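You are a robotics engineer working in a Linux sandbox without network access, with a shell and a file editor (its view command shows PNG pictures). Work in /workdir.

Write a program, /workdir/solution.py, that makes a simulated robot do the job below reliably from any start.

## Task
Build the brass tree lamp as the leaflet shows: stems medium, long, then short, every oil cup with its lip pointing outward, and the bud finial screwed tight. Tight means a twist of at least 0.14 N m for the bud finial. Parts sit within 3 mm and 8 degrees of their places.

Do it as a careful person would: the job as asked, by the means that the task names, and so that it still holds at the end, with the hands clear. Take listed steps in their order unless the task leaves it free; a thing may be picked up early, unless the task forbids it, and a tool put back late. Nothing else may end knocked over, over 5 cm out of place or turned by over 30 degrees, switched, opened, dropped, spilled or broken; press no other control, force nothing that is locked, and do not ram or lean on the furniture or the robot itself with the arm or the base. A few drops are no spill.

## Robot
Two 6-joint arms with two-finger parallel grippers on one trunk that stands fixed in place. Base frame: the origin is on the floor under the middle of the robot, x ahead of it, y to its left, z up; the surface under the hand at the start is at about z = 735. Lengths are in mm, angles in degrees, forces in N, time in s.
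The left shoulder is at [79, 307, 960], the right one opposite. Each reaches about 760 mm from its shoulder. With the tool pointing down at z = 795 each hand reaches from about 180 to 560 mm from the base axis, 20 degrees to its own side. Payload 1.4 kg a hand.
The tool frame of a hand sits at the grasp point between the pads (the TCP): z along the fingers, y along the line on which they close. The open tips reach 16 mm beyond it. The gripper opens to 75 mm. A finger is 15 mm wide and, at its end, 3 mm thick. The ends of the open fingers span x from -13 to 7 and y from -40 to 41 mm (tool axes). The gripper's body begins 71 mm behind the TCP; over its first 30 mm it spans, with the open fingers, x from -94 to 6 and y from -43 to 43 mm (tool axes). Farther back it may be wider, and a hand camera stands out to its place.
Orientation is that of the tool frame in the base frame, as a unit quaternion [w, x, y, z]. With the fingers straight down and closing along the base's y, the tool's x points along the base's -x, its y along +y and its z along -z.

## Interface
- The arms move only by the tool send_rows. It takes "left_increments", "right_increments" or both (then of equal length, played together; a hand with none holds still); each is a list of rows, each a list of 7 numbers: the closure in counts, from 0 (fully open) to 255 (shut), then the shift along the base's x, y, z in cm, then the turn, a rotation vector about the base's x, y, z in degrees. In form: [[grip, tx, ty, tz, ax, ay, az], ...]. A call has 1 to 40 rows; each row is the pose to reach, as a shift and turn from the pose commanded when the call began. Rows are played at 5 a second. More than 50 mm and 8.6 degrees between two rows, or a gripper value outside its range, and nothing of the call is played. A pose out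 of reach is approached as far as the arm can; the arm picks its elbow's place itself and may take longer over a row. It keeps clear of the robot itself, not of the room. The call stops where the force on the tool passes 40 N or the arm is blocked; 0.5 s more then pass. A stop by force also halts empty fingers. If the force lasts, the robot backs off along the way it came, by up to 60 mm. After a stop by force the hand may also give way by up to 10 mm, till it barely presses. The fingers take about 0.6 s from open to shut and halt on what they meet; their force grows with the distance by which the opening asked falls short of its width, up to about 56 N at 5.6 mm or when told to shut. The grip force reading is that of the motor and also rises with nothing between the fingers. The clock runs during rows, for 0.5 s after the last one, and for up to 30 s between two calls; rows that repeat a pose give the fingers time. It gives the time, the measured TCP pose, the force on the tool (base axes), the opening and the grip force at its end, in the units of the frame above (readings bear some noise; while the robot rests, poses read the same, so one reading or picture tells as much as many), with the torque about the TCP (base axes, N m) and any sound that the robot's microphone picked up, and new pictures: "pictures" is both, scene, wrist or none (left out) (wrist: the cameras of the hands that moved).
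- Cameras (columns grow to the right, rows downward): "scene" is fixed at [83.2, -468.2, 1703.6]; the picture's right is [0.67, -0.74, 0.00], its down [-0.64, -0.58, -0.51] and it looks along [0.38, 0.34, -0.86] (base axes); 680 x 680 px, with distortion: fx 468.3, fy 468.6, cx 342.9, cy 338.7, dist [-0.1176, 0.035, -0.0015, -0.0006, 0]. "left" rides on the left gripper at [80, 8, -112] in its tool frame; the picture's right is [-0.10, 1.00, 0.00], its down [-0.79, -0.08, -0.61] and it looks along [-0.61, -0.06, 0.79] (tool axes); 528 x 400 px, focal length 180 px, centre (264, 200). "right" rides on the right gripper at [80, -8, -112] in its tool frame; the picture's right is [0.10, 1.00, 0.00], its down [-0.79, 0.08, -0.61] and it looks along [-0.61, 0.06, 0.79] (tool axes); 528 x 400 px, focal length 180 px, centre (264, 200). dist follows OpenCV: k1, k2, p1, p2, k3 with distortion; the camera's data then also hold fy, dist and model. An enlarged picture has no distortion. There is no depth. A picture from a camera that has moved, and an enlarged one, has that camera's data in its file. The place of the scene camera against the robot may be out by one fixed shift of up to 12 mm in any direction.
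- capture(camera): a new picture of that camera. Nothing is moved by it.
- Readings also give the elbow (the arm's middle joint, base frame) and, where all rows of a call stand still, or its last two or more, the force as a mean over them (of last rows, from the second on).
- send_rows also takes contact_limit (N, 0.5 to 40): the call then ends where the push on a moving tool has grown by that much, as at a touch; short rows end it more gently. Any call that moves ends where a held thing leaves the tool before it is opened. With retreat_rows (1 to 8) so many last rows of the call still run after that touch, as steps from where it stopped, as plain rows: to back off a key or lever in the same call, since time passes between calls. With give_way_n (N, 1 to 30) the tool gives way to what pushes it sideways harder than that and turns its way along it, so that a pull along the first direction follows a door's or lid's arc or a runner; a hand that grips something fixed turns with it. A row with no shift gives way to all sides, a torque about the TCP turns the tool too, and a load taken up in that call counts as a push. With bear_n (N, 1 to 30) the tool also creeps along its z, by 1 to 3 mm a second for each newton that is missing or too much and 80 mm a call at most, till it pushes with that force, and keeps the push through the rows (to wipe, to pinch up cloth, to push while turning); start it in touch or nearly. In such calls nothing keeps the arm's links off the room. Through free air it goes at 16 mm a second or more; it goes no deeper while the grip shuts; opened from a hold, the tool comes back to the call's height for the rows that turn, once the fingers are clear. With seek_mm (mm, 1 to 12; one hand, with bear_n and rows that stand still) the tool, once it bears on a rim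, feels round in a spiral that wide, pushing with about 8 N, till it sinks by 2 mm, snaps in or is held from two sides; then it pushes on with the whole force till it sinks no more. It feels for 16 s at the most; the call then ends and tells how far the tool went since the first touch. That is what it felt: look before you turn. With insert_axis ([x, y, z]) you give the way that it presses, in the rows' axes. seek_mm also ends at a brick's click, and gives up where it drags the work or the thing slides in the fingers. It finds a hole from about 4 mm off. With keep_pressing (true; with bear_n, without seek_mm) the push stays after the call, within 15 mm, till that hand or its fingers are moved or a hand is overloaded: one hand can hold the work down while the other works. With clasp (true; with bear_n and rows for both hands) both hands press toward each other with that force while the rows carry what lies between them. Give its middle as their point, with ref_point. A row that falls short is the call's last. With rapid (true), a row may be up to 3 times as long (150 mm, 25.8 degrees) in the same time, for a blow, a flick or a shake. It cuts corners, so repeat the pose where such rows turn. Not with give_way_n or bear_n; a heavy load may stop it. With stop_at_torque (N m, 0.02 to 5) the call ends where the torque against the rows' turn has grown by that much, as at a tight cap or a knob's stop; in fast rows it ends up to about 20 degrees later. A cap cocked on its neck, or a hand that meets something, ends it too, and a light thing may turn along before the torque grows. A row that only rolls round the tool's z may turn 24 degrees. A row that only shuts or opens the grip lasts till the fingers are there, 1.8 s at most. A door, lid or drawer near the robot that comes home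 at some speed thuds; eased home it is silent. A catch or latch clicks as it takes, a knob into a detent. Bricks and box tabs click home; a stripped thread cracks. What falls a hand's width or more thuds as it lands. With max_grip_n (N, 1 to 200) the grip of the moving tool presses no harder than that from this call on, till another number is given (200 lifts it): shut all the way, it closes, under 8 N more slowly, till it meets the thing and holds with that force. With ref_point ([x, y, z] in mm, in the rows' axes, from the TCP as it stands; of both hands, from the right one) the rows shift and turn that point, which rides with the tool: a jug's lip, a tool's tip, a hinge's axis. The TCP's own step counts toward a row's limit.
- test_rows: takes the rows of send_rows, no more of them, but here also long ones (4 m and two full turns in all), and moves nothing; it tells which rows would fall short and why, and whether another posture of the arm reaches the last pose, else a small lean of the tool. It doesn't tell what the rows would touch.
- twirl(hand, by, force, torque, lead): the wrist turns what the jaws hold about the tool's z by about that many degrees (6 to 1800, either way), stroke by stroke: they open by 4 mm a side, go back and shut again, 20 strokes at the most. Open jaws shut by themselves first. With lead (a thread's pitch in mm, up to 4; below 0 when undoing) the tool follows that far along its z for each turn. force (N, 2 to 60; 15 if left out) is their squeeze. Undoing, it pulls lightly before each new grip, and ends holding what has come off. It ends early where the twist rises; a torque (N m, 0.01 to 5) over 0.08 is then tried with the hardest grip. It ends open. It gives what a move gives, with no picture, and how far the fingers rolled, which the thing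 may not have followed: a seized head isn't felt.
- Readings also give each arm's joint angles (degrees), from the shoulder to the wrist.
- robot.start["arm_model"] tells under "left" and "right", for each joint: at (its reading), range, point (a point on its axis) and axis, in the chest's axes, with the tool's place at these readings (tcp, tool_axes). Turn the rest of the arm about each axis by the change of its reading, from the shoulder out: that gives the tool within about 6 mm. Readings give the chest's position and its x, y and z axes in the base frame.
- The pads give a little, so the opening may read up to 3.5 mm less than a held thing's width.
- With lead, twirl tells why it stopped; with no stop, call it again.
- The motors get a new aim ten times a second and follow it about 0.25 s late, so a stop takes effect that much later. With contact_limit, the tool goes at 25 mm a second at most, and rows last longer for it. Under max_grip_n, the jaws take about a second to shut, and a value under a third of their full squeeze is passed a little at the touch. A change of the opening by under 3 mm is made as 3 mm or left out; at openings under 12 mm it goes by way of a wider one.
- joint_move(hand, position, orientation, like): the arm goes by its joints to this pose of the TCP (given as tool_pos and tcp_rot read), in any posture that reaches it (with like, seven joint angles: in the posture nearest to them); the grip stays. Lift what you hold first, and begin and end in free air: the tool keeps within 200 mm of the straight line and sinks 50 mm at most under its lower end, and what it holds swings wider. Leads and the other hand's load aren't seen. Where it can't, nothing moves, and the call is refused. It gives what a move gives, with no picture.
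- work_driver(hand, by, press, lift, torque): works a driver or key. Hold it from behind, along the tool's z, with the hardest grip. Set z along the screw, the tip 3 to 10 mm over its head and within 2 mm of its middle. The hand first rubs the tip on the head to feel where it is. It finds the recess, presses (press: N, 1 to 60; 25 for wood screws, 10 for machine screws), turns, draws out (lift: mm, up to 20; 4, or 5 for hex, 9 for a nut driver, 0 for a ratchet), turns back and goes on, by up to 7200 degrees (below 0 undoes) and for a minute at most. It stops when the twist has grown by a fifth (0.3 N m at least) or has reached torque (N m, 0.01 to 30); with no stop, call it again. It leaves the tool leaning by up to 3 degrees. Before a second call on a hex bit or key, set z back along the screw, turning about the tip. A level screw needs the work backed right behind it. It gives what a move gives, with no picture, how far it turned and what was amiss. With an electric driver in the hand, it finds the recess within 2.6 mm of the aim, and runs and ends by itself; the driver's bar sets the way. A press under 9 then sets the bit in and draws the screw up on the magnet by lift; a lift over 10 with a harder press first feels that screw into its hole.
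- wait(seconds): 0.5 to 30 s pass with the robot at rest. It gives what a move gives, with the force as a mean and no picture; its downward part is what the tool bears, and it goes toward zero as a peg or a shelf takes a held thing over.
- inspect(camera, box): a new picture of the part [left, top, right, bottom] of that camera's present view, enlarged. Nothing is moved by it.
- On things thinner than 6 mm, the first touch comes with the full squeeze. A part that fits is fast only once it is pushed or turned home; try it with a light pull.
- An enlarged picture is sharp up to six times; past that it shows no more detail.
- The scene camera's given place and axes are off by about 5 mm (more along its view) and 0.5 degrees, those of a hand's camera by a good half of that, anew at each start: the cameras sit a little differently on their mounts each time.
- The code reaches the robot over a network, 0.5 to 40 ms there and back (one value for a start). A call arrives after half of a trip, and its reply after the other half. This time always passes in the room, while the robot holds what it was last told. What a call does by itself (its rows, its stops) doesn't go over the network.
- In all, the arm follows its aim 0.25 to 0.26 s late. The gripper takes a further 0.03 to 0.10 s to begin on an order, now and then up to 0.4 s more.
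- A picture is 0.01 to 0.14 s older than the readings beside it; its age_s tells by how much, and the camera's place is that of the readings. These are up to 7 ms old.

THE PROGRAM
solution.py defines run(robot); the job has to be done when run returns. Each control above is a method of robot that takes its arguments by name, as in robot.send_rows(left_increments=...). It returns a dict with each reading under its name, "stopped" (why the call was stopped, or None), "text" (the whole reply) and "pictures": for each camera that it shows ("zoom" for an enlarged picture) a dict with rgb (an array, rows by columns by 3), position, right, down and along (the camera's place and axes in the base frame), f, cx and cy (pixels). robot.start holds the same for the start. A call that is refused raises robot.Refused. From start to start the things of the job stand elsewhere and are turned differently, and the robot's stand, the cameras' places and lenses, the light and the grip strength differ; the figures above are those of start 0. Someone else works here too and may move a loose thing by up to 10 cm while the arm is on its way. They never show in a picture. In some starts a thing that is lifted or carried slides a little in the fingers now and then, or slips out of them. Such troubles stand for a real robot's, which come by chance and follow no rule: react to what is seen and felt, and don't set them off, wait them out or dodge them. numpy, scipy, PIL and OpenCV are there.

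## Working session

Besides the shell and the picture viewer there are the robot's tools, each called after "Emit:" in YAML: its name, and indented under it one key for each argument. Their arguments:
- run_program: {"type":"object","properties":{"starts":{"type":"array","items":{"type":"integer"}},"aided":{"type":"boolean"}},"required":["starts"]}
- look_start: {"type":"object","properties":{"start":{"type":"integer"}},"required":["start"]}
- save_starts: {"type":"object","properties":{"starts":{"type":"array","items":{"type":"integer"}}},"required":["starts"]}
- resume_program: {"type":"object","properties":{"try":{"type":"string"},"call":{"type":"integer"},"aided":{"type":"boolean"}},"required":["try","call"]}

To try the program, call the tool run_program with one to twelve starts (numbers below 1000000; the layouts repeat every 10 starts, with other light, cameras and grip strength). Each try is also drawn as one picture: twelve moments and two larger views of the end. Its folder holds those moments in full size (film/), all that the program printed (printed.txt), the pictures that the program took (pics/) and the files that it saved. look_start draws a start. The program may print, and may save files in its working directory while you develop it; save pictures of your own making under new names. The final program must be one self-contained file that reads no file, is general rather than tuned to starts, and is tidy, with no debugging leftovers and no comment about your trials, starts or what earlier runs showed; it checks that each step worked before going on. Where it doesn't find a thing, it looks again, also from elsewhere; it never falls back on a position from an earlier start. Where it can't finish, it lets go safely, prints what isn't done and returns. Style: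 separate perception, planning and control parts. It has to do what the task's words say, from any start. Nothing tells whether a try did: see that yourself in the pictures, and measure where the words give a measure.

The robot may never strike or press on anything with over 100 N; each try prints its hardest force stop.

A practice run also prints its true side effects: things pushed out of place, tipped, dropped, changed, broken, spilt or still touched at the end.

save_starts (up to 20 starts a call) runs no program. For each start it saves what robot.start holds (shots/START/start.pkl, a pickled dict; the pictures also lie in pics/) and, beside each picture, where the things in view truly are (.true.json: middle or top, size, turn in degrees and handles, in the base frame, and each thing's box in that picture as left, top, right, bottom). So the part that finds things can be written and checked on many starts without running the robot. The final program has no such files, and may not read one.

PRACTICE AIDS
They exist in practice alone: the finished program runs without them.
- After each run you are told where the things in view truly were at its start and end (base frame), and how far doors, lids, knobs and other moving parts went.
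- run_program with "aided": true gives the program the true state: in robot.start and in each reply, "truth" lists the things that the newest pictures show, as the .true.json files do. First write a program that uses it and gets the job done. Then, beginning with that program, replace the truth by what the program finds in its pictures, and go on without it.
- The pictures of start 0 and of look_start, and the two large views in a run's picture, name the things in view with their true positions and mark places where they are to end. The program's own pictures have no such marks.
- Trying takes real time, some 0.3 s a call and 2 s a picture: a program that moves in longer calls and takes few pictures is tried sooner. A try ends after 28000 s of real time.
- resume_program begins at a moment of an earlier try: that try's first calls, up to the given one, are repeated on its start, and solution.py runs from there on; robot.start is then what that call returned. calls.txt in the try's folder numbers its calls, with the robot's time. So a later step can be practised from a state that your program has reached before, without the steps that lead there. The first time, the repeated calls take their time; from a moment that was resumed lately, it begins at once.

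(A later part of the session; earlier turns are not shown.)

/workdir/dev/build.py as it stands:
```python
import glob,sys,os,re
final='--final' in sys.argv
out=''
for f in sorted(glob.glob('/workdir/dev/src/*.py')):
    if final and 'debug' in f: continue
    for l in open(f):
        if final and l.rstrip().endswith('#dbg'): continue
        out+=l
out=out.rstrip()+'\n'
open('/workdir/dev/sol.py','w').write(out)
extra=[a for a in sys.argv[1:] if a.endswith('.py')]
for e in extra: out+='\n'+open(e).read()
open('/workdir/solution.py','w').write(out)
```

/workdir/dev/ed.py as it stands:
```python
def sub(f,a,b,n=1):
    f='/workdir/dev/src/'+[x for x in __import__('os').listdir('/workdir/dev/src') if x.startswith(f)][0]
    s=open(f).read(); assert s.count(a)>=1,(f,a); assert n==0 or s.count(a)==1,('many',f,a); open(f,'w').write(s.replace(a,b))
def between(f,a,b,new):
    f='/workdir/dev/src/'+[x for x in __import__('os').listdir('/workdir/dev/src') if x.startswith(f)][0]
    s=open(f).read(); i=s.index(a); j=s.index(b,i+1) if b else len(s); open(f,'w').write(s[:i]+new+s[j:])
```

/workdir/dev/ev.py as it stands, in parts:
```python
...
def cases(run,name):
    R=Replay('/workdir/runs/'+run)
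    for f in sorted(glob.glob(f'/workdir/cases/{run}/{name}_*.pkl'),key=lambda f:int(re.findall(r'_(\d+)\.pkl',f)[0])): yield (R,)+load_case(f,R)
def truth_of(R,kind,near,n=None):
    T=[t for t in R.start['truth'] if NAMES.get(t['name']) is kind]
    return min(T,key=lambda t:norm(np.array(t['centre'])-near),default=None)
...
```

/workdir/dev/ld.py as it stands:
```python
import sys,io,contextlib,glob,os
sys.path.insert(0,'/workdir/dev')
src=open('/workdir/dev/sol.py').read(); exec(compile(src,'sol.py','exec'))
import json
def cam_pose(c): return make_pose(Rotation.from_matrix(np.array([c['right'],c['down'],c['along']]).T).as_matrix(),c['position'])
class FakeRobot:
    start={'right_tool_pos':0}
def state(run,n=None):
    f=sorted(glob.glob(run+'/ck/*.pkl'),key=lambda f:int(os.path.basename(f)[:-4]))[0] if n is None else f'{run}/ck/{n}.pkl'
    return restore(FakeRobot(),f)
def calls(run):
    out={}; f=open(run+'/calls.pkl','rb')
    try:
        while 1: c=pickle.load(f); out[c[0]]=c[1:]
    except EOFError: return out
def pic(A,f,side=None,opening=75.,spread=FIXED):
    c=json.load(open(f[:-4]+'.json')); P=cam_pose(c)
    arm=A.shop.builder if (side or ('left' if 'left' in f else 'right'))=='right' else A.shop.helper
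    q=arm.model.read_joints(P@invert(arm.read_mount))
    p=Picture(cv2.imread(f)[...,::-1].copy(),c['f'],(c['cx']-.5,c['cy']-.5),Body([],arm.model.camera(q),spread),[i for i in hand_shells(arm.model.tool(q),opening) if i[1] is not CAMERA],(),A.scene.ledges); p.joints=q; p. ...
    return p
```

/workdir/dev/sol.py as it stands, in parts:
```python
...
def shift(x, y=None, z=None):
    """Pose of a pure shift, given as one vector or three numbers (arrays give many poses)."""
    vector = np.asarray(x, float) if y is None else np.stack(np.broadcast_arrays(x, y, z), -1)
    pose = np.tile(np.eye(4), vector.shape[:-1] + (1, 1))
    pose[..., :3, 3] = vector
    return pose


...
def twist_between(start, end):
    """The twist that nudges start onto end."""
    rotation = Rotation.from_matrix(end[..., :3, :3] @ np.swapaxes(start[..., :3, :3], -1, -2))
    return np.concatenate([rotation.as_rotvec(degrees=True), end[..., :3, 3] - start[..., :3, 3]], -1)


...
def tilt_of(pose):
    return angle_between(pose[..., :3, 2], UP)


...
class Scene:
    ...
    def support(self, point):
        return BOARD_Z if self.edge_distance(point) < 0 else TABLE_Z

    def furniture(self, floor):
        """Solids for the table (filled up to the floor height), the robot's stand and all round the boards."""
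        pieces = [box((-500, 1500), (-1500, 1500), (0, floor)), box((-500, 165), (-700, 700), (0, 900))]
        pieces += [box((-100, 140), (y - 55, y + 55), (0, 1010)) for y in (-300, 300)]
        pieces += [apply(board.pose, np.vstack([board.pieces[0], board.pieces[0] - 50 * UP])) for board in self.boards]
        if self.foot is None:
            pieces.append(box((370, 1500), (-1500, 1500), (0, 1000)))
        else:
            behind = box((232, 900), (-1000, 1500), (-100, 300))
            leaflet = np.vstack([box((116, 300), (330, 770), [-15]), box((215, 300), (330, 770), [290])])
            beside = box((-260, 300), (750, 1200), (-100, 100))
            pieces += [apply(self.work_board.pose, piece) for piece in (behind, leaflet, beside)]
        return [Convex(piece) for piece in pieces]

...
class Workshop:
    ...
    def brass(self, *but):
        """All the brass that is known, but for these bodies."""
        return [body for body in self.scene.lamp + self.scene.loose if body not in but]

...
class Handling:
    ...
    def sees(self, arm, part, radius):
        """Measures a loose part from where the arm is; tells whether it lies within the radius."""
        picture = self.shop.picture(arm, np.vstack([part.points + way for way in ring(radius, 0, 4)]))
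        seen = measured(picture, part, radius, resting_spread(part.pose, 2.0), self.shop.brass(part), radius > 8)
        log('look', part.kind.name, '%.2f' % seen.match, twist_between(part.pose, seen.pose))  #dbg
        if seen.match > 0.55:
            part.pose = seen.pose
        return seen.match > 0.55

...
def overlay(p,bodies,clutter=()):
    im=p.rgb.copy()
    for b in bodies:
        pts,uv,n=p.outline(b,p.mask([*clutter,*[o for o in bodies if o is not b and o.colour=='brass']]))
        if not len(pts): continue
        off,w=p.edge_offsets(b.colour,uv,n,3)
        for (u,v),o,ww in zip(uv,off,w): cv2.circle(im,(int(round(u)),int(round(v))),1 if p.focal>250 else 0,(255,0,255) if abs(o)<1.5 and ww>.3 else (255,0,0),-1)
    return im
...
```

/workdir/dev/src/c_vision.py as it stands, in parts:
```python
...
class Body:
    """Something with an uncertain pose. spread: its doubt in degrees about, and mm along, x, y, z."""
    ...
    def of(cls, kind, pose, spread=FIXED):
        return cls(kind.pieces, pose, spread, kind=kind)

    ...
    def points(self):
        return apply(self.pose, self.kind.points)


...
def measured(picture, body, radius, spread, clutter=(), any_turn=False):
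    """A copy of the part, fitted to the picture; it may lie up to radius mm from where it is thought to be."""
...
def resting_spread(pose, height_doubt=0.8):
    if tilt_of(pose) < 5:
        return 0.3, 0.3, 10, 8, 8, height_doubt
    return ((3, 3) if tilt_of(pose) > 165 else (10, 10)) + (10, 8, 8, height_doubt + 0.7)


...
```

```bash
cd /workdir; cat dev/lg.sh; grep -v "fit learn\|STRAY" runs/017_start21/log.txt | cut -c1-200 | head -150
```

```text
#!/bin/bash
# usage: lg.sh run from to  (call numbers)
(sed 's/^/L /' $1/log.txt; [ -n "$4" ] && sed 's/^/M /' $1/moves.txt) | awk -v a=$2 -v b=$3 '{n=substr($2,2)+0; if(n>=a&&n<=b) print n, $0}' | sort -s -n -k1,1 | cut -d' ' -f3- | sed 's/  */ /g; s/\[ /[/g; s/ c[0-9]*\]/]/; s/ \]/]/g; s/stopped in row/row/' | grep -v "${SKIP:-fit learn_posture}" | cut -c1-${W:-175}
[0 0s c1] ==== CKPT finding the parts
[2 2s c1]   fit find_mount [0.88] [-0.23  0.14  0.34  0.24  0.34 -2.72]
[4 5s c1]   fit find_mount [0.87] [-0.14 -0.1  -0.07  1.45  0.08 -3.94]
[6 7s c1]   fit measure_board [0.87] [-0.68  0.98  0.01  0.61  0.47  0.51]
[20 30s c3]   fit find_foot [0.88]
[21 30s c3]   fit find_foot [0.94]
[24 36s c4]   fit measure_board [0.95 0.83] [-0.57  0.11 -0.08  0.01 -1.29 -0.43]
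[46 65s c25]   found oil cup [372.92 377.88 760.49] tilt 0 yaw -0 match 0.90
[46 65s c25]   found oil cup [386.36 310.04 760.95] tilt 0 yaw 158 match 0.96
[46 65s c25]   found oil cup [373.06 201.99 759.44] tilt 0 yaw 31 match 0.89
[46 65s c25]   found oil cup [392.97 455.3  759.78] tilt 0 yaw 60 match 0.93
[46 65s c25]   found oil cup [468.91 459.07 759.37] tilt 0 yaw 101 match 0.96
[46 65s c25]   found four-armed crown [498.34 239.45 758.45] tilt 0 yaw 45 match 0.92
[46 65s c25]   found oil cup [537.44 373.63 759.41] tilt 0 yaw -32 match 0.96
[46 65s c25]   found oil cup [543.04 452.98 759.62] tilt 0 yaw 109 match 0.96
[61 98s c30]   found three-armed crown [ 388.1  -380.04  759.03] tilt 0 yaw 12 match 0.92
[61 98s c30]   found bud finial [ 586.35 -142.34  758.85] tilt 90 yaw -24 match 0.86
[61 98s c30]   found long stem [ 513.03 -314.68  776.39] tilt 0 yaw -1 match 0.94
[61 98s c30]   found medium stem [ 623.75 -260.22  756.44] tilt 0 yaw -4 match 0.93
[61 98s c30]   found short stem [ 554.42 -460.44  750.1 ] tilt 94 yaw -105 match 0.86
[61 98s c30] ==== CKPT fitting the medium stem
[61 98s c30] MOVE medium stem(624,-260 t0) r c19 a=39 wp=39 az=6 -> (412,-285 t0)
[64 109s c31] look medium stem 0.91 [0.03 0.13 0.   0.59 0.67 0.28]
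[66 110s c31] look medium stem 0.79 [-0.11  0.05 -0.    0.82 -0.35 -0.28]
[69 115s c31] gripped medium stem width 37.4 of 37.2 [-0.04 -0.01 -0.22 -0.34 -0.05 -0.46]
[71 117s c31] in hand medium stem 0.76 [ 0.07 -1.1  -0.06  0.96 -0.04 -1.2 ] width 37.4
[76 122s c31] in hand medium stem 0.87 [-0.68  0.36  0.53  0.76  0.16 -1.4 ] width 37.4
[79 125s c31] down F [0.2 0.3 1. ] M [0.06 0.08 0.05] lag [-0.11 -0.   -0.04  0.1   0.    0.1 ]
[83 128s c31] look medium stem 0.95 [ 0.03 -0.5  -0.    3.83 -0.39  0.86]
[83 128s c31] MOVE medium stem(416,-285 t1) r c11 a=57 wp=57 az=-10 -> goal
[86 130s c31] look medium stem 0.95 [-0.08 -0.18 -0.   -0.47  1.15 -0.28]
[88 131s c31] look medium stem 0.91 [ 0.17 -0.17  0.   -1.18 -0.51  0.08]
[91 137s c32] gripped medium stem width 35.9 of 37.2 [-0.03  0.21 -0.26  0.02 -0.35 -0.39]
[93 138s c32] in hand medium stem 0.83 [ 0.14 -0.52 -0.21  0.03  0.06  0.24] width 35.9
[95 141s c32] in hand medium stem 0.85 [ 0.1   1.4  -0.15  0.23 -0.3  -0.1 ] width 35.9
[99 148s c32] sight 0.92 0.97 [ 0.63  0.31  0.31 -0.04 -0.1   0.24]
[99 148s c32] line up [ 0.07 -0.14  0.   -0.43  0.77 -4.29] base [-0.21  0.22 -0.01 -0.02  0.18  0.11]
[102 149s c32] sight 0.89 0.97 [-0.14 -0.02 -0.25  0.09 -0.03 -0.16]
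[102 149s c32] line up [ 0.28 -0.12 -0.   -0.13  0.06 -0.1 ] base [-0.2   0.21 -0.21 -0.15  0.33 -0.04]
[104 152s c32] inserted 22.7 of 23.0
[104 152s c32] entered F [ 0.  -0.3 -1.5] M [-0.03  0.05 -0.04] lag [-0.72  1.85  0.25 -5.39 -2.24 -7.38]
[108 159s c32] seated F [ 1.7  0.1 -4.1] M [ 0.02 -0.08 -0.01] lag [ 0.01  0.26  0.   -0.8   0.2  -0.4 ]
[113 161s c32] CHECK medium stem 0.87 0.79 [-0.33  2.46 -0.81 -2.26 -0.04 -1.39] base [ 0.11  0.28  0.51 -1.31  0.77  1.78]
[113 161s c32] ==== CKPT fitting the four-armed crown
[120 170s c33] SETBACK cannot reshape array of size 0 into shape (0) Traceback (most recent call last):
  File "solution.py", line 2353, in build
    self.shop.examine_strays()
    ~~~~~~~~~~~~~~~~~~~~~~~~^^
  File "solution.py", line 1710, in examine_strays
    if not self.examine(spot, 150):
           ~~~~~~~~~~~~^^^^^^^^^^^
  File "solution.py", line 1797, in examine
    return self.identify(pictures)
           ~~~~~~~~~~~~~^^^^^^^^^^
  File "solution.py", line 1770, in identify
    found = find_parts(pictures, self.missing(), self.brass() + self.loads, [scene.leaflet], scene.support, scene.zone)
  File "solution.py", line 2420, in find_parts
    F=_find(pictures,wanted,known,*a)
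  File "solution.py", line 875, in find_parts
    matches = np.array([[body.match if body else 0 for body in row] for row in options]).reshape(-1, len(wanted))
ValueError: cannot reshape array of size 0 into shape (0)

[120 170s c33] ==== CKPT fitting the four-armed crown
[126 176s c33] SETBACK cannot reshape array of size 0 into shape (0) Traceback (most recent call last):
  File "solution.py", line 2353, in build
    self.shop.examine_strays()
    ~~~~~~~~~~~~~~~~~~~~~~~~^^
  File "solution.py", line 1710, in examine_strays
    if not self.examine(spot, 150):
           ~~~~~~~~~~~~^^^^^^^^^^^
  File "solution.py", line 1797, in examine
    return self.identify(pictures)
           ~~~~~~~~~~~~~^^^^^^^^^^
  File "solution.py", line 1770, in identify
    found = find_parts(pictures, self.missing(), self.brass() + self.loads, [scene.leaflet], scene.support, scene.zone)
  File "solution.py", line 2420, in find_parts
    F=_find(pictures,wanted,known,*a)
  File "solution.py", line 875, in find_parts
    matches = np.array([[body.match if body else 0 for body in row] for row in options]).reshape(-1, len(wanted))
ValueError: cannot reshape array of size 0 into shape (0)

[126 176s c33] ==== CKPT fitting the four-armed crown
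[132 182s c34] SETBACK cannot reshape array of size 0 into shape (0) Traceback (most recent call last):
  File "solution.py", line 2353, in build
    self.shop.examine_strays()
    ~~~~~~~~~~~~~~~~~~~~~~~~^^
  File "solution.py", line 1710, in examine_strays
    if not self.examine(spot, 150):
           ~~~~~~~~~~~~^^^^^^^^^^^
  File "solution.py", line 1797, in examine
    return self.identify(pictures)
           ~~~~~~~~~~~~~^^^^^^^^^^
  File "solution.py", line 1770, in identify
    found = find_parts(pictures, self.missing(), self.brass() + self.loads, [scene.leaflet], scene.support, scene.zone)
  File "solution.py", line 2420, in find_parts
    F=_find(pictures,wanted,known,*a)
  File "solution.py", line 875, in find_parts
    matches = np.array([[body.match if body else 0 for body in row] for row in options]).reshape(-1, len(wanted))
ValueError: cannot reshape array of size 0 into shape (0)

[132 182s c34] ==== CKPT fitting the four-armed crown
[138 189s c34] SETBACK cannot reshape array of size 0 into shape (0) Traceback (most recent call last):
  File "solution.py", line 2353, in build
    self.shop.examine_strays()
    ~~~~~~~~~~~~~~~~~~~~~~~~^^
  File "solution.py", line 1710, in examine_strays
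    if not self.examine(spot, 150):
           ~~~~~~~~~~~~^^^^^^^^^^^
  File "solution.py", line 1797, in examine
    return self.identify(pictures)
           ~~~~~~~~~~~~~^^^^^^^^^^
  File "solution.py", line 1770, in identify
    found = find_parts(pictures, self.missing(), self.brass() + self.loads, [scene.leaflet], scene.support, scene.zone)
  File "solution.py", line 2420, in find_parts
    F=_find(pictures,wanted,known,*a)
  File "solution.py", line 875, in find_parts
    matches = np.array([[body.match if body else 0 for body in row] for row in options]).reshape(-1, len(wanted))
ValueError: cannot reshape array of size 0 into shape (0)

[138 189s c34] ==== CKPT fitting the four-armed crown
[144 195s c35] SETBACK cannot reshape array of size 0 into shape (0) Traceback (most recent call last):
  File "solution.py", line 2353, in build
    self.shop.examine_strays()
    ~~~~~~~~~~~~~~~~~~~~~~~~^^
  File "solution.py", line 1710, in examine_strays
    if not self.examine(spot, 150):
           ~~~~~~~~~~~~^^^^^^^^^^^
  File "solution.py", line 1797, in examine
    return self.identify(pictures)
           ~~~~~~~~~~~~~^^^^^^^^^^
  File "solution.py", line 1770, in identify
    found = find_parts(pictures, self.missing(), self.brass() + self.loads, [scene.leaflet], scene.support, scene.zone)
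  File "solution.py", line 2420, in find_parts
    F=_find(pictures,wanted,known,*a)
  File "solution.py", line 875, in find_parts
    matches = np.array([[body.match if body else 0 for body in row] for row in options]).reshape(-1, len(wanted))
ValueError: cannot reshape array of size 0 into shape (0)

[144 195s c35] ==== CKPT fitting the four-armed crown
[150 201s c35] SETBACK cannot reshape array of size 0 into shape (0) Traceback (most recent call last):
  File "solution.py", line 2353, in build
    self.shop.examine_strays()
    ~~~~~~~~~~~~~~~~~~~~~~~~^^
  File "solution.py", line 1710, in examine_strays
    if not self.examine(spot, 150):
           ~~~~~~~~~~~~^^^^^^^^^^^
  File "solution.py", line 1797, in examine
    return self.identify(pictures)
           ~~~~~~~~~~~~~^^^^^^^^^^
  File "solution.py", line 1770, in identify
```

```bash
cd /workdir/dev; cat > e1.py <<'EOF'
from ed import *
sub('g_','''        seen = measured(picture, part, radius, resting_spread(part.pose, 2.0), self.shop.brass(part), radius > 8)
''','''        seen = measured(picture, self.scene.settled(part), radius, resting_spread(part.pose, 1.5), self.shop.brass(part), radius > 8)
''')
sub('d_','''    def furniture(self, floor):''','''    def settled(self, part):
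        """A copy of the part that rests exactly on the table or a board, if it is that near to one."""
        gap = part.points[:, 2].min() - self.support(part.middle)
        return Body.of(part.kind, shift(0, 0, -gap * (abs(gap) < 6)) @ part.pose)

    def furniture(self, floor):''')
EOF
python3 e1.py; cd ..; python3 dev/build.py; cat dev/ev2.py | head -40; ls cases/*/ | head -50
```

```text
from ev import *
import ld
run,N=sys.argv[1],int(sys.argv[2]); ims=[]
def ov(p,bodies,clutter):
    im=cv2.resize(p.rgb,None,fx=1.5,fy=1.5,interpolation=cv2.INTER_CUBIC)
    for b in bodies:
        for src,hid in edge_sources(p,b,p.mask([*clutter,*[o for o in bodies if o is not b]])):
            pts,uv,n=p.outline(src,hid)
            if not len(pts): continue
            off,w=p.edge_offsets(src.colour,uv,n,4)
            for q,nn,o,ww in zip(uv,n,off,w):
                cv2.circle(im,tuple(((q+.5)*1.5).astype(int).tolist()),1,(255,0,255) if src is b else (0,0,255),-1)
                if ww>.3: cv2.circle(im,tuple(((q+nn*o+.5)*1.5).astype(int).tolist()),1,(0,255,0),-1)
    return im
old=ld.fit
def fit2(P,B,r,c=()):
    if len(P)==2 and os.environ.get('PRE'): ims.extend(ov(p,B,c) for p in P)
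    old(P,B,r,c); print(r,[b.pose[:3,3] for b in B],[round(b.match,2) for b in B])
    if len(P)==2 or r[-1]==3: ims.extend(ov(p,B,c) for p in P)
ld.fit=fit2
for R,n,F,a,k in cases(run,sys.argv[3] if len(sys.argv)>3 else 'sight'):
    if n==N: getattr(F,sys.argv[3] if len(sys.argv)>3 else 'sight')(*a,**k); break
ims=ims[:4]; ims+=[ims[0]*0]*(len(ims)%2)
cv2.imwrite('/workdir/view/a.png',np.vstack([np.hstack(ims[i:i+2]) for i in range(0,len(ims),2)])[...,::-1])
cases/017_start21/:
look_in_hand_70.pkl
look_in_hand_75.pkl
look_in_hand_92.pkl
look_in_hand_94.pkl
sees_63.pkl
sees_65.pkl
sees_82.pkl
sees_85.pkl
sees_87.pkl
sight_100.pkl
sight_111.pkl
sight_97.pkl

cases/017_start22/:
look_in_hand_130.pkl
look_in_hand_135.pkl
look_in_hand_152.pkl
look_in_hand_154.pkl
look_in_hand_184.pkl
look_in_hand_186.pkl
look_in_hand_215.pkl
look_in_hand_220.pkl
look_in_hand_238.pkl
look_in_hand_240.pkl
look_in_hand_269.pkl
look_in_hand_274.pkl
look_in_hand_292.pkl
look_in_hand_294.pkl
look_in_hand_70.pkl
look_in_hand_75.pkl
look_in_hand_92.pkl
look_in_hand_94.pkl
sees_123.pkl
sees_125.pkl
sees_142.pkl
sees_145.pkl
sees_147.pkl
sees_177.pkl
sees_179.pkl
sees_208.pkl
sees_210.pkl
sees_227.pkl
sees_231.pkl
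sees_233.pkl
sees_262.pkl
sees_264.pkl
sees_281.pkl
sees_285.pkl
sees_287.pkl
```

```bash
cd /workdir/dev; cat ev.py; grep -h "look bud\|MOVE bud\|needs another" ../runs/017_*/log.txt | cut -c1-150
```

```text
"""ev.py [kindfilter] [run...]: errors of sight() against truth"""
from ld import *
from replay import Replay
import re
def load_case(f,R):
    class U(pickle.Unpickler):
        def persistent_load(s,i): return KINDS[i[1:]] if i[0]=='K' else R if i=='R' else globals()[i[1:]]
    n=int(re.findall(r'_(\d+)\.pkl',f)[0]); R.seek(n); obj,a,k=U(open(f,'rb')).load()
    for arm in obj.shop.arms: arm.reply=R.start
    return n,obj,a,k
def cases(run,name):
    R=Replay('/workdir/runs/'+run)
    for f in sorted(glob.glob(f'/workdir/cases/{run}/{name}_*.pkl'),key=lambda f:int(re.findall(r'_(\d+)\.pkl',f)[0])): yield (R,)+load_case(f,R)
def truth_of(R,kind,near,n=None):
    T=[t for t in R.start['truth'] if NAMES.get(t['name']) is kind]
    return min(T,key=lambda t:norm(np.array(t['centre'])-near),default=None)
CENTRE={CUP:[5.7,0,13]}
if __name__=='__main__':
    flt=sys.argv[1]; E=[]; exec(os.environ.get('X',''),sys.modules['ld'].__dict__)
    for run in sys.argv[2:]:
        prev=None; last=-99
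        for R,n,F,a,k in cases(run,'sight'):
            b=F.builder
            if len(a)>2 or flt not in b.held.name: continue
            if n-last<=6 and prev is not None: b.in_hand=prev
            load,seen=F.sight(*a,**k); prev=b.in_hand; first=n-last>6; last=n
            W=turn('z',-bearing(F.scene.foot.pose[:3,0]))[:3,:3]; sightline=W@(load.middle-b.model.camera(b.joints)[:3,3]); S=turn('z',-bearing(sightline))[:3,:3]
            foot=truth_of(R,FOOT,0) or truth_of(R,MEDIUM,0); axis=np.r_[foot['centre'][:2],0]
            mine=W@(apply(load.pose,np.array([CENTRE.get(b.held,b.held.middle)]))[0]-seen.pose[:3,3])
            z0=747 if a[0].kind is FOOT else F.scene.seat(a[0].kind)[2,3]
            t=truth_of(R,b.held,axis+[0,0,z0]+mine); true=np.array(t['centre'])-axis-[0,0,z0]
            if b.held is UPPER_CROWN: continue
            e=S@(mine-true); E.append(np.r_[e,load.match*100,tilt_of(load.pose)-t['tilt']]); (first or os.environ.get('ALL')) and print(run[-2:],n,b.held.name[:6],'*' if first else ' ','side' if F.side_view else '    ','%.2f %.2f'%(load.match,seen.match),'err(depth,across,z)',e.round(1),'tilt %.1f/%d'%(tilt_of(load.pose),t['tilt']))
    E=np.array(E); print('mean',E.mean(0),'sd',E.std(0),'max',np.abs(E).max(0))
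[120 168s c40] MOVE bud finial(672,-226 t90) r c25 a=135 END wp=50 az=-37 -> (387,-88 t90)
[124 177s c41] look bud finial 0.80 [-0.08  0.06  0.2  -1.4  -1.52  0.15]
[126 178s c41] look bud finial 0.79 [ 0.59 -0.44  1.32 -2.42  1.31  0.4 ]
[143 197s c41] look bud finial 0.77 [ 0.2   0.11  0.72 -1.61 -1.57 -0.15]
[142 203s c39] MOVE bud finial(581,-153 t90) r c27 a=135 wp=45 az=82 -> (307,-23 t90)
[145 210s c39] look bud finial 0.79 [-2.93  0.41 -0.34 -0.98 -2.24  3.49]
[147 212s c39] look bud finial 0.83 [-0.3   0.08  0.55 -1.43  0.56 -0.99]
[165 238s c40] look bud finial 0.79 [-2.85 -0.32 -1.84  0.55  6.09  2.89]
[104 149s c41] MOVE bud finial(652,-294 t89) r c27 a=-51 wp=39 az=-11 -> (369,-61 t89)
[107 156s c41] look bud finial 0.66 [-1.26 -6.35 -0.86  7.25 -1.19 -5.86]
[107 156s c41] SETBACK the bud finial needs another grasp 
[107 156s c42] MOVE bud finial(659,-295 t95) r c50 a=-57 wp=38 az=-5 -> (369,-61 t95)
[110 158s c42] look bud finial 0.67 [-0.22 -1.37 -0.76 -1.01  2.78  0.41]
[110 158s c42] SETBACK the bud finial needs another grasp 
[110 158s c43] MOVE bud finial(658,-292 t96) r c59 a=-60 wp=37 az=-6 -> (369,-61 t96)
[113 160s c43] look bud finial 0.70 [-0.27 -1.1   0.17  0.6   0.19 -0.27]
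[115 162s c43] look bud finial 0.56 [ 0.89  5.32  2.15 -5.69  0.55  5.08]
[133 187s c44] look bud finial 0.73 [ 2.64  2.31 -0.18 -0.22  0.4  -1.75]
```

```bash
cd /workdir/dev; grep -l "bud finial(652" ../runs/017_*/log.txt; ls ../cases/017_start29 | grep sees | tr '\n' ' '; cat > ev4.py <<'EOF'
from ev import *
import ld
flt=sys.argv[1]; exec(os.environ.get('X',''),sys.modules['ld'].__dict__); ims=[]
for run in sys.argv[2:]:
    for R,n,F,a,k in cases(run,'sees'):
        arm,part,radius=a
        if flt not in part.kind.name: continue
        before=part.pose; pics=[]
        pp=F.shop.picture
        F.shop.picture=lambda *a,**k:(pics.append(pp(*a,**k)),pics[-1])[1]
        ok=F.sees(*a,**k)
        b=Body.of(part.kind,part.pose); 
        t=truth_of(R,part.kind,part.middle)
        print(run[-2:],n,radius,ok,twist_between(before,part.pose),'mid',part.middle,'low %.1f'%part.points[:,2].min(),'tilt %.0f'%tilt_of(part.pose),t and (t['centre'],t['tilt']))
        ims.append(overlay(pics[0],[b]))
ims=ims[:9]; ims+=[ims[0]*0]*(-len(ims)%3)
cv2.imwrite('/workdir/view/a.png',np.vstack([np.hstack(ims[i:i+3]) for i in range(0,len(ims),3)])[...,::-1])
EOF
python3 ev4.py finial 017_start29 017_start25
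```

```text
../runs/017_start29/log.txt
sees_106.pkl sees_109.pkl sees_112.pkl sees_114.pkl sees_132.pkl sees_135.pkl sees_137.pkl sees_166.pkl sees_168.pkl sees_185.pkl sees_189.pkl sees_191.pkl sees_242.pkl sees_249.pkl sees_251.pkl sees_283.pkl sees_285.pkl sees_302.pkl sees_306.pkl sees_308.pkl sees_340.pkl sees_342.pkl sees_359.pkl sees_363.pkl sees_365.pkl sees_63.pkl sees_65.pkl 29 106 15 True [ 0.06  0.21  0.83 -1.93 -0.18  0.63] mid [ 649.75 -294.74  748.87] low 735.0 tilt 88 ([655.0, -313.0, 748.0], 90)
29 109 15 True [-0.32 -1.98 -1.08  0.88  2.7  -1.38] mid [ 660.24 -291.85  737.06] low 723.7 tilt 97 ([655.0, -313.0, 748.0], 90)
29 112 15 True [-0.23 -1.09 -0.15  1.88 -0.03 -1.69] mid [ 660.25 -291.88  736.94] low 723.6 tilt 98 ([655.0, -313.0, 748.0], 90)
29 114 5 True [0.55 4.46 3.23 1.3  0.64 1.57] mid [ 659.77 -292.57  741.94] low 728.6 tilt 93 ([655.0, -313.0, 748.0], 90)
29 132 12 True [ 2.51  2.21 -0.12  0.19  0.04 -2.2 ] mid [352.14 -41.32 747.64] low 734.3 tilt 93 ([381.0, -34.0, 748.0], 90)
25 144 15 True [-2.82  0.39 -0.45 -0.77  0.2   1.25] mid [ 580.38 -152.73  759.19] low 745.9 tilt 93 ([586.0, -154.0, 760.0], 90)
25 146 5 True [-0.36  0.09  0.7  -1.39  0.8  -1.12] mid [ 578.41 -154.33  760.09] low 746.8 tilt 94 ([586.0, -154.0, 760.0], 90)
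25 164 12 True [-2.76 -0.31 -1.97  0.19  8.68  0.45] mid [305.09  11.92 748.02] low 734.7 tilt 93 ([318.0, 17.0, 748.0], 90)
```

View /workdir/view/a.png

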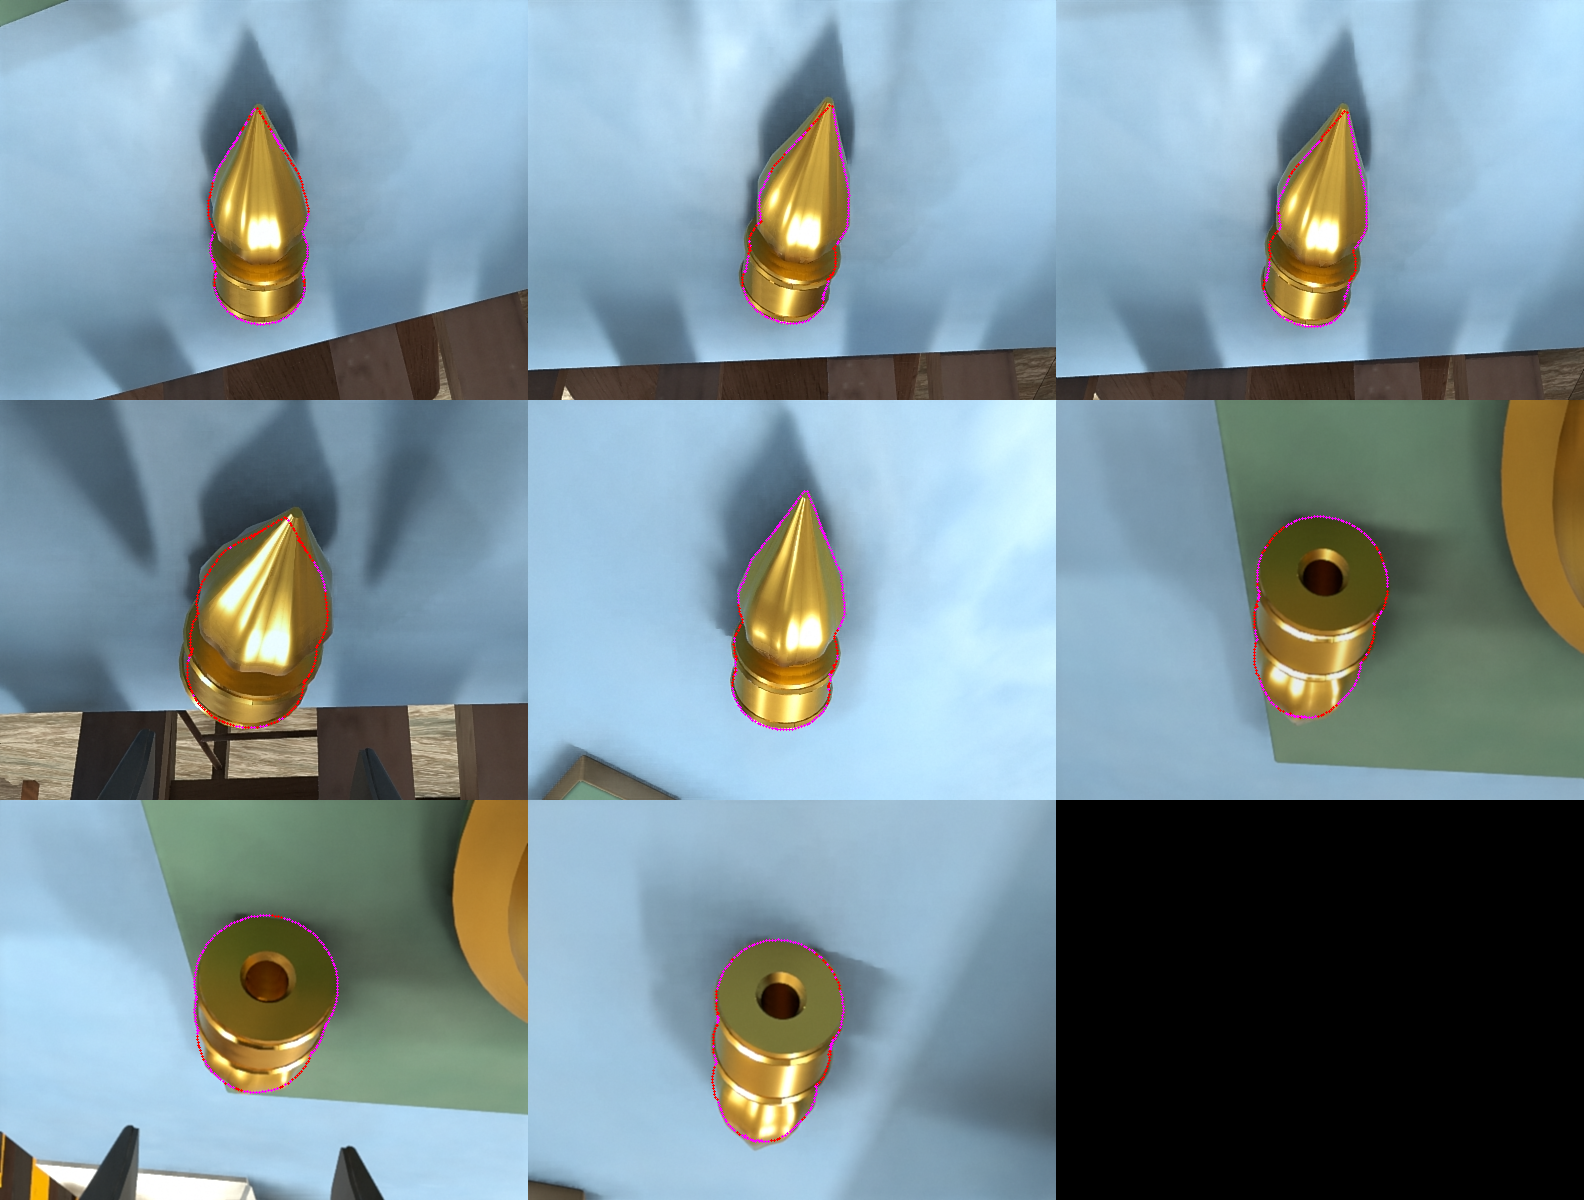

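```bash
cd /workdir; (python3 dev/mock.py 0 1 2>&1 | tail -8) & (python3 dev/mock.py 3 2 2>&1 | tail -8); wait
```

```text
   MOCK grip bud finial [-0.16  0.06  0.4 ]
   MOCK on rod bud finial off [-0.28  0.61 -0.98] tilt 0.2 yaw -166
   MOCK grip bud finial [-0.33  0.09  0.45]
   MOCK on rod bud finial off [-0.26  0.23 -0.98] tilt 0.2 yaw 20
   MOCK grip bud finial [-0.44 -0.12  0.51]
   MOCK on rod bud finial off [-0.11 -0.   -0.3 ] tilt 0.0 yaw 17
The lamp is built and the finial is tight.
mock time 1022.7000000000753 cpu 72.47645357
   MOCK grip bud finial [0.03 0.11 0.68]
   MOCK on rod bud finial off [ 0.63  0.48 -0.96] tilt 0.2 yaw -30
   MOCK grip bud finial [0.19 0.1  0.44]
   MOCK on rod bud finial off [ 0.58  1.01 -0.96] tilt 0.2 yaw -180
   MOCK grip bud finial [0.11 0.14 0.85]
   MOCK on rod bud finial off [ 0.15 -0.01 -0.3 ] tilt 0.0 yaw 177
The lamp is built and the finial is tight.
mock time 1030.1000000000752 cpu 75.420635249
```

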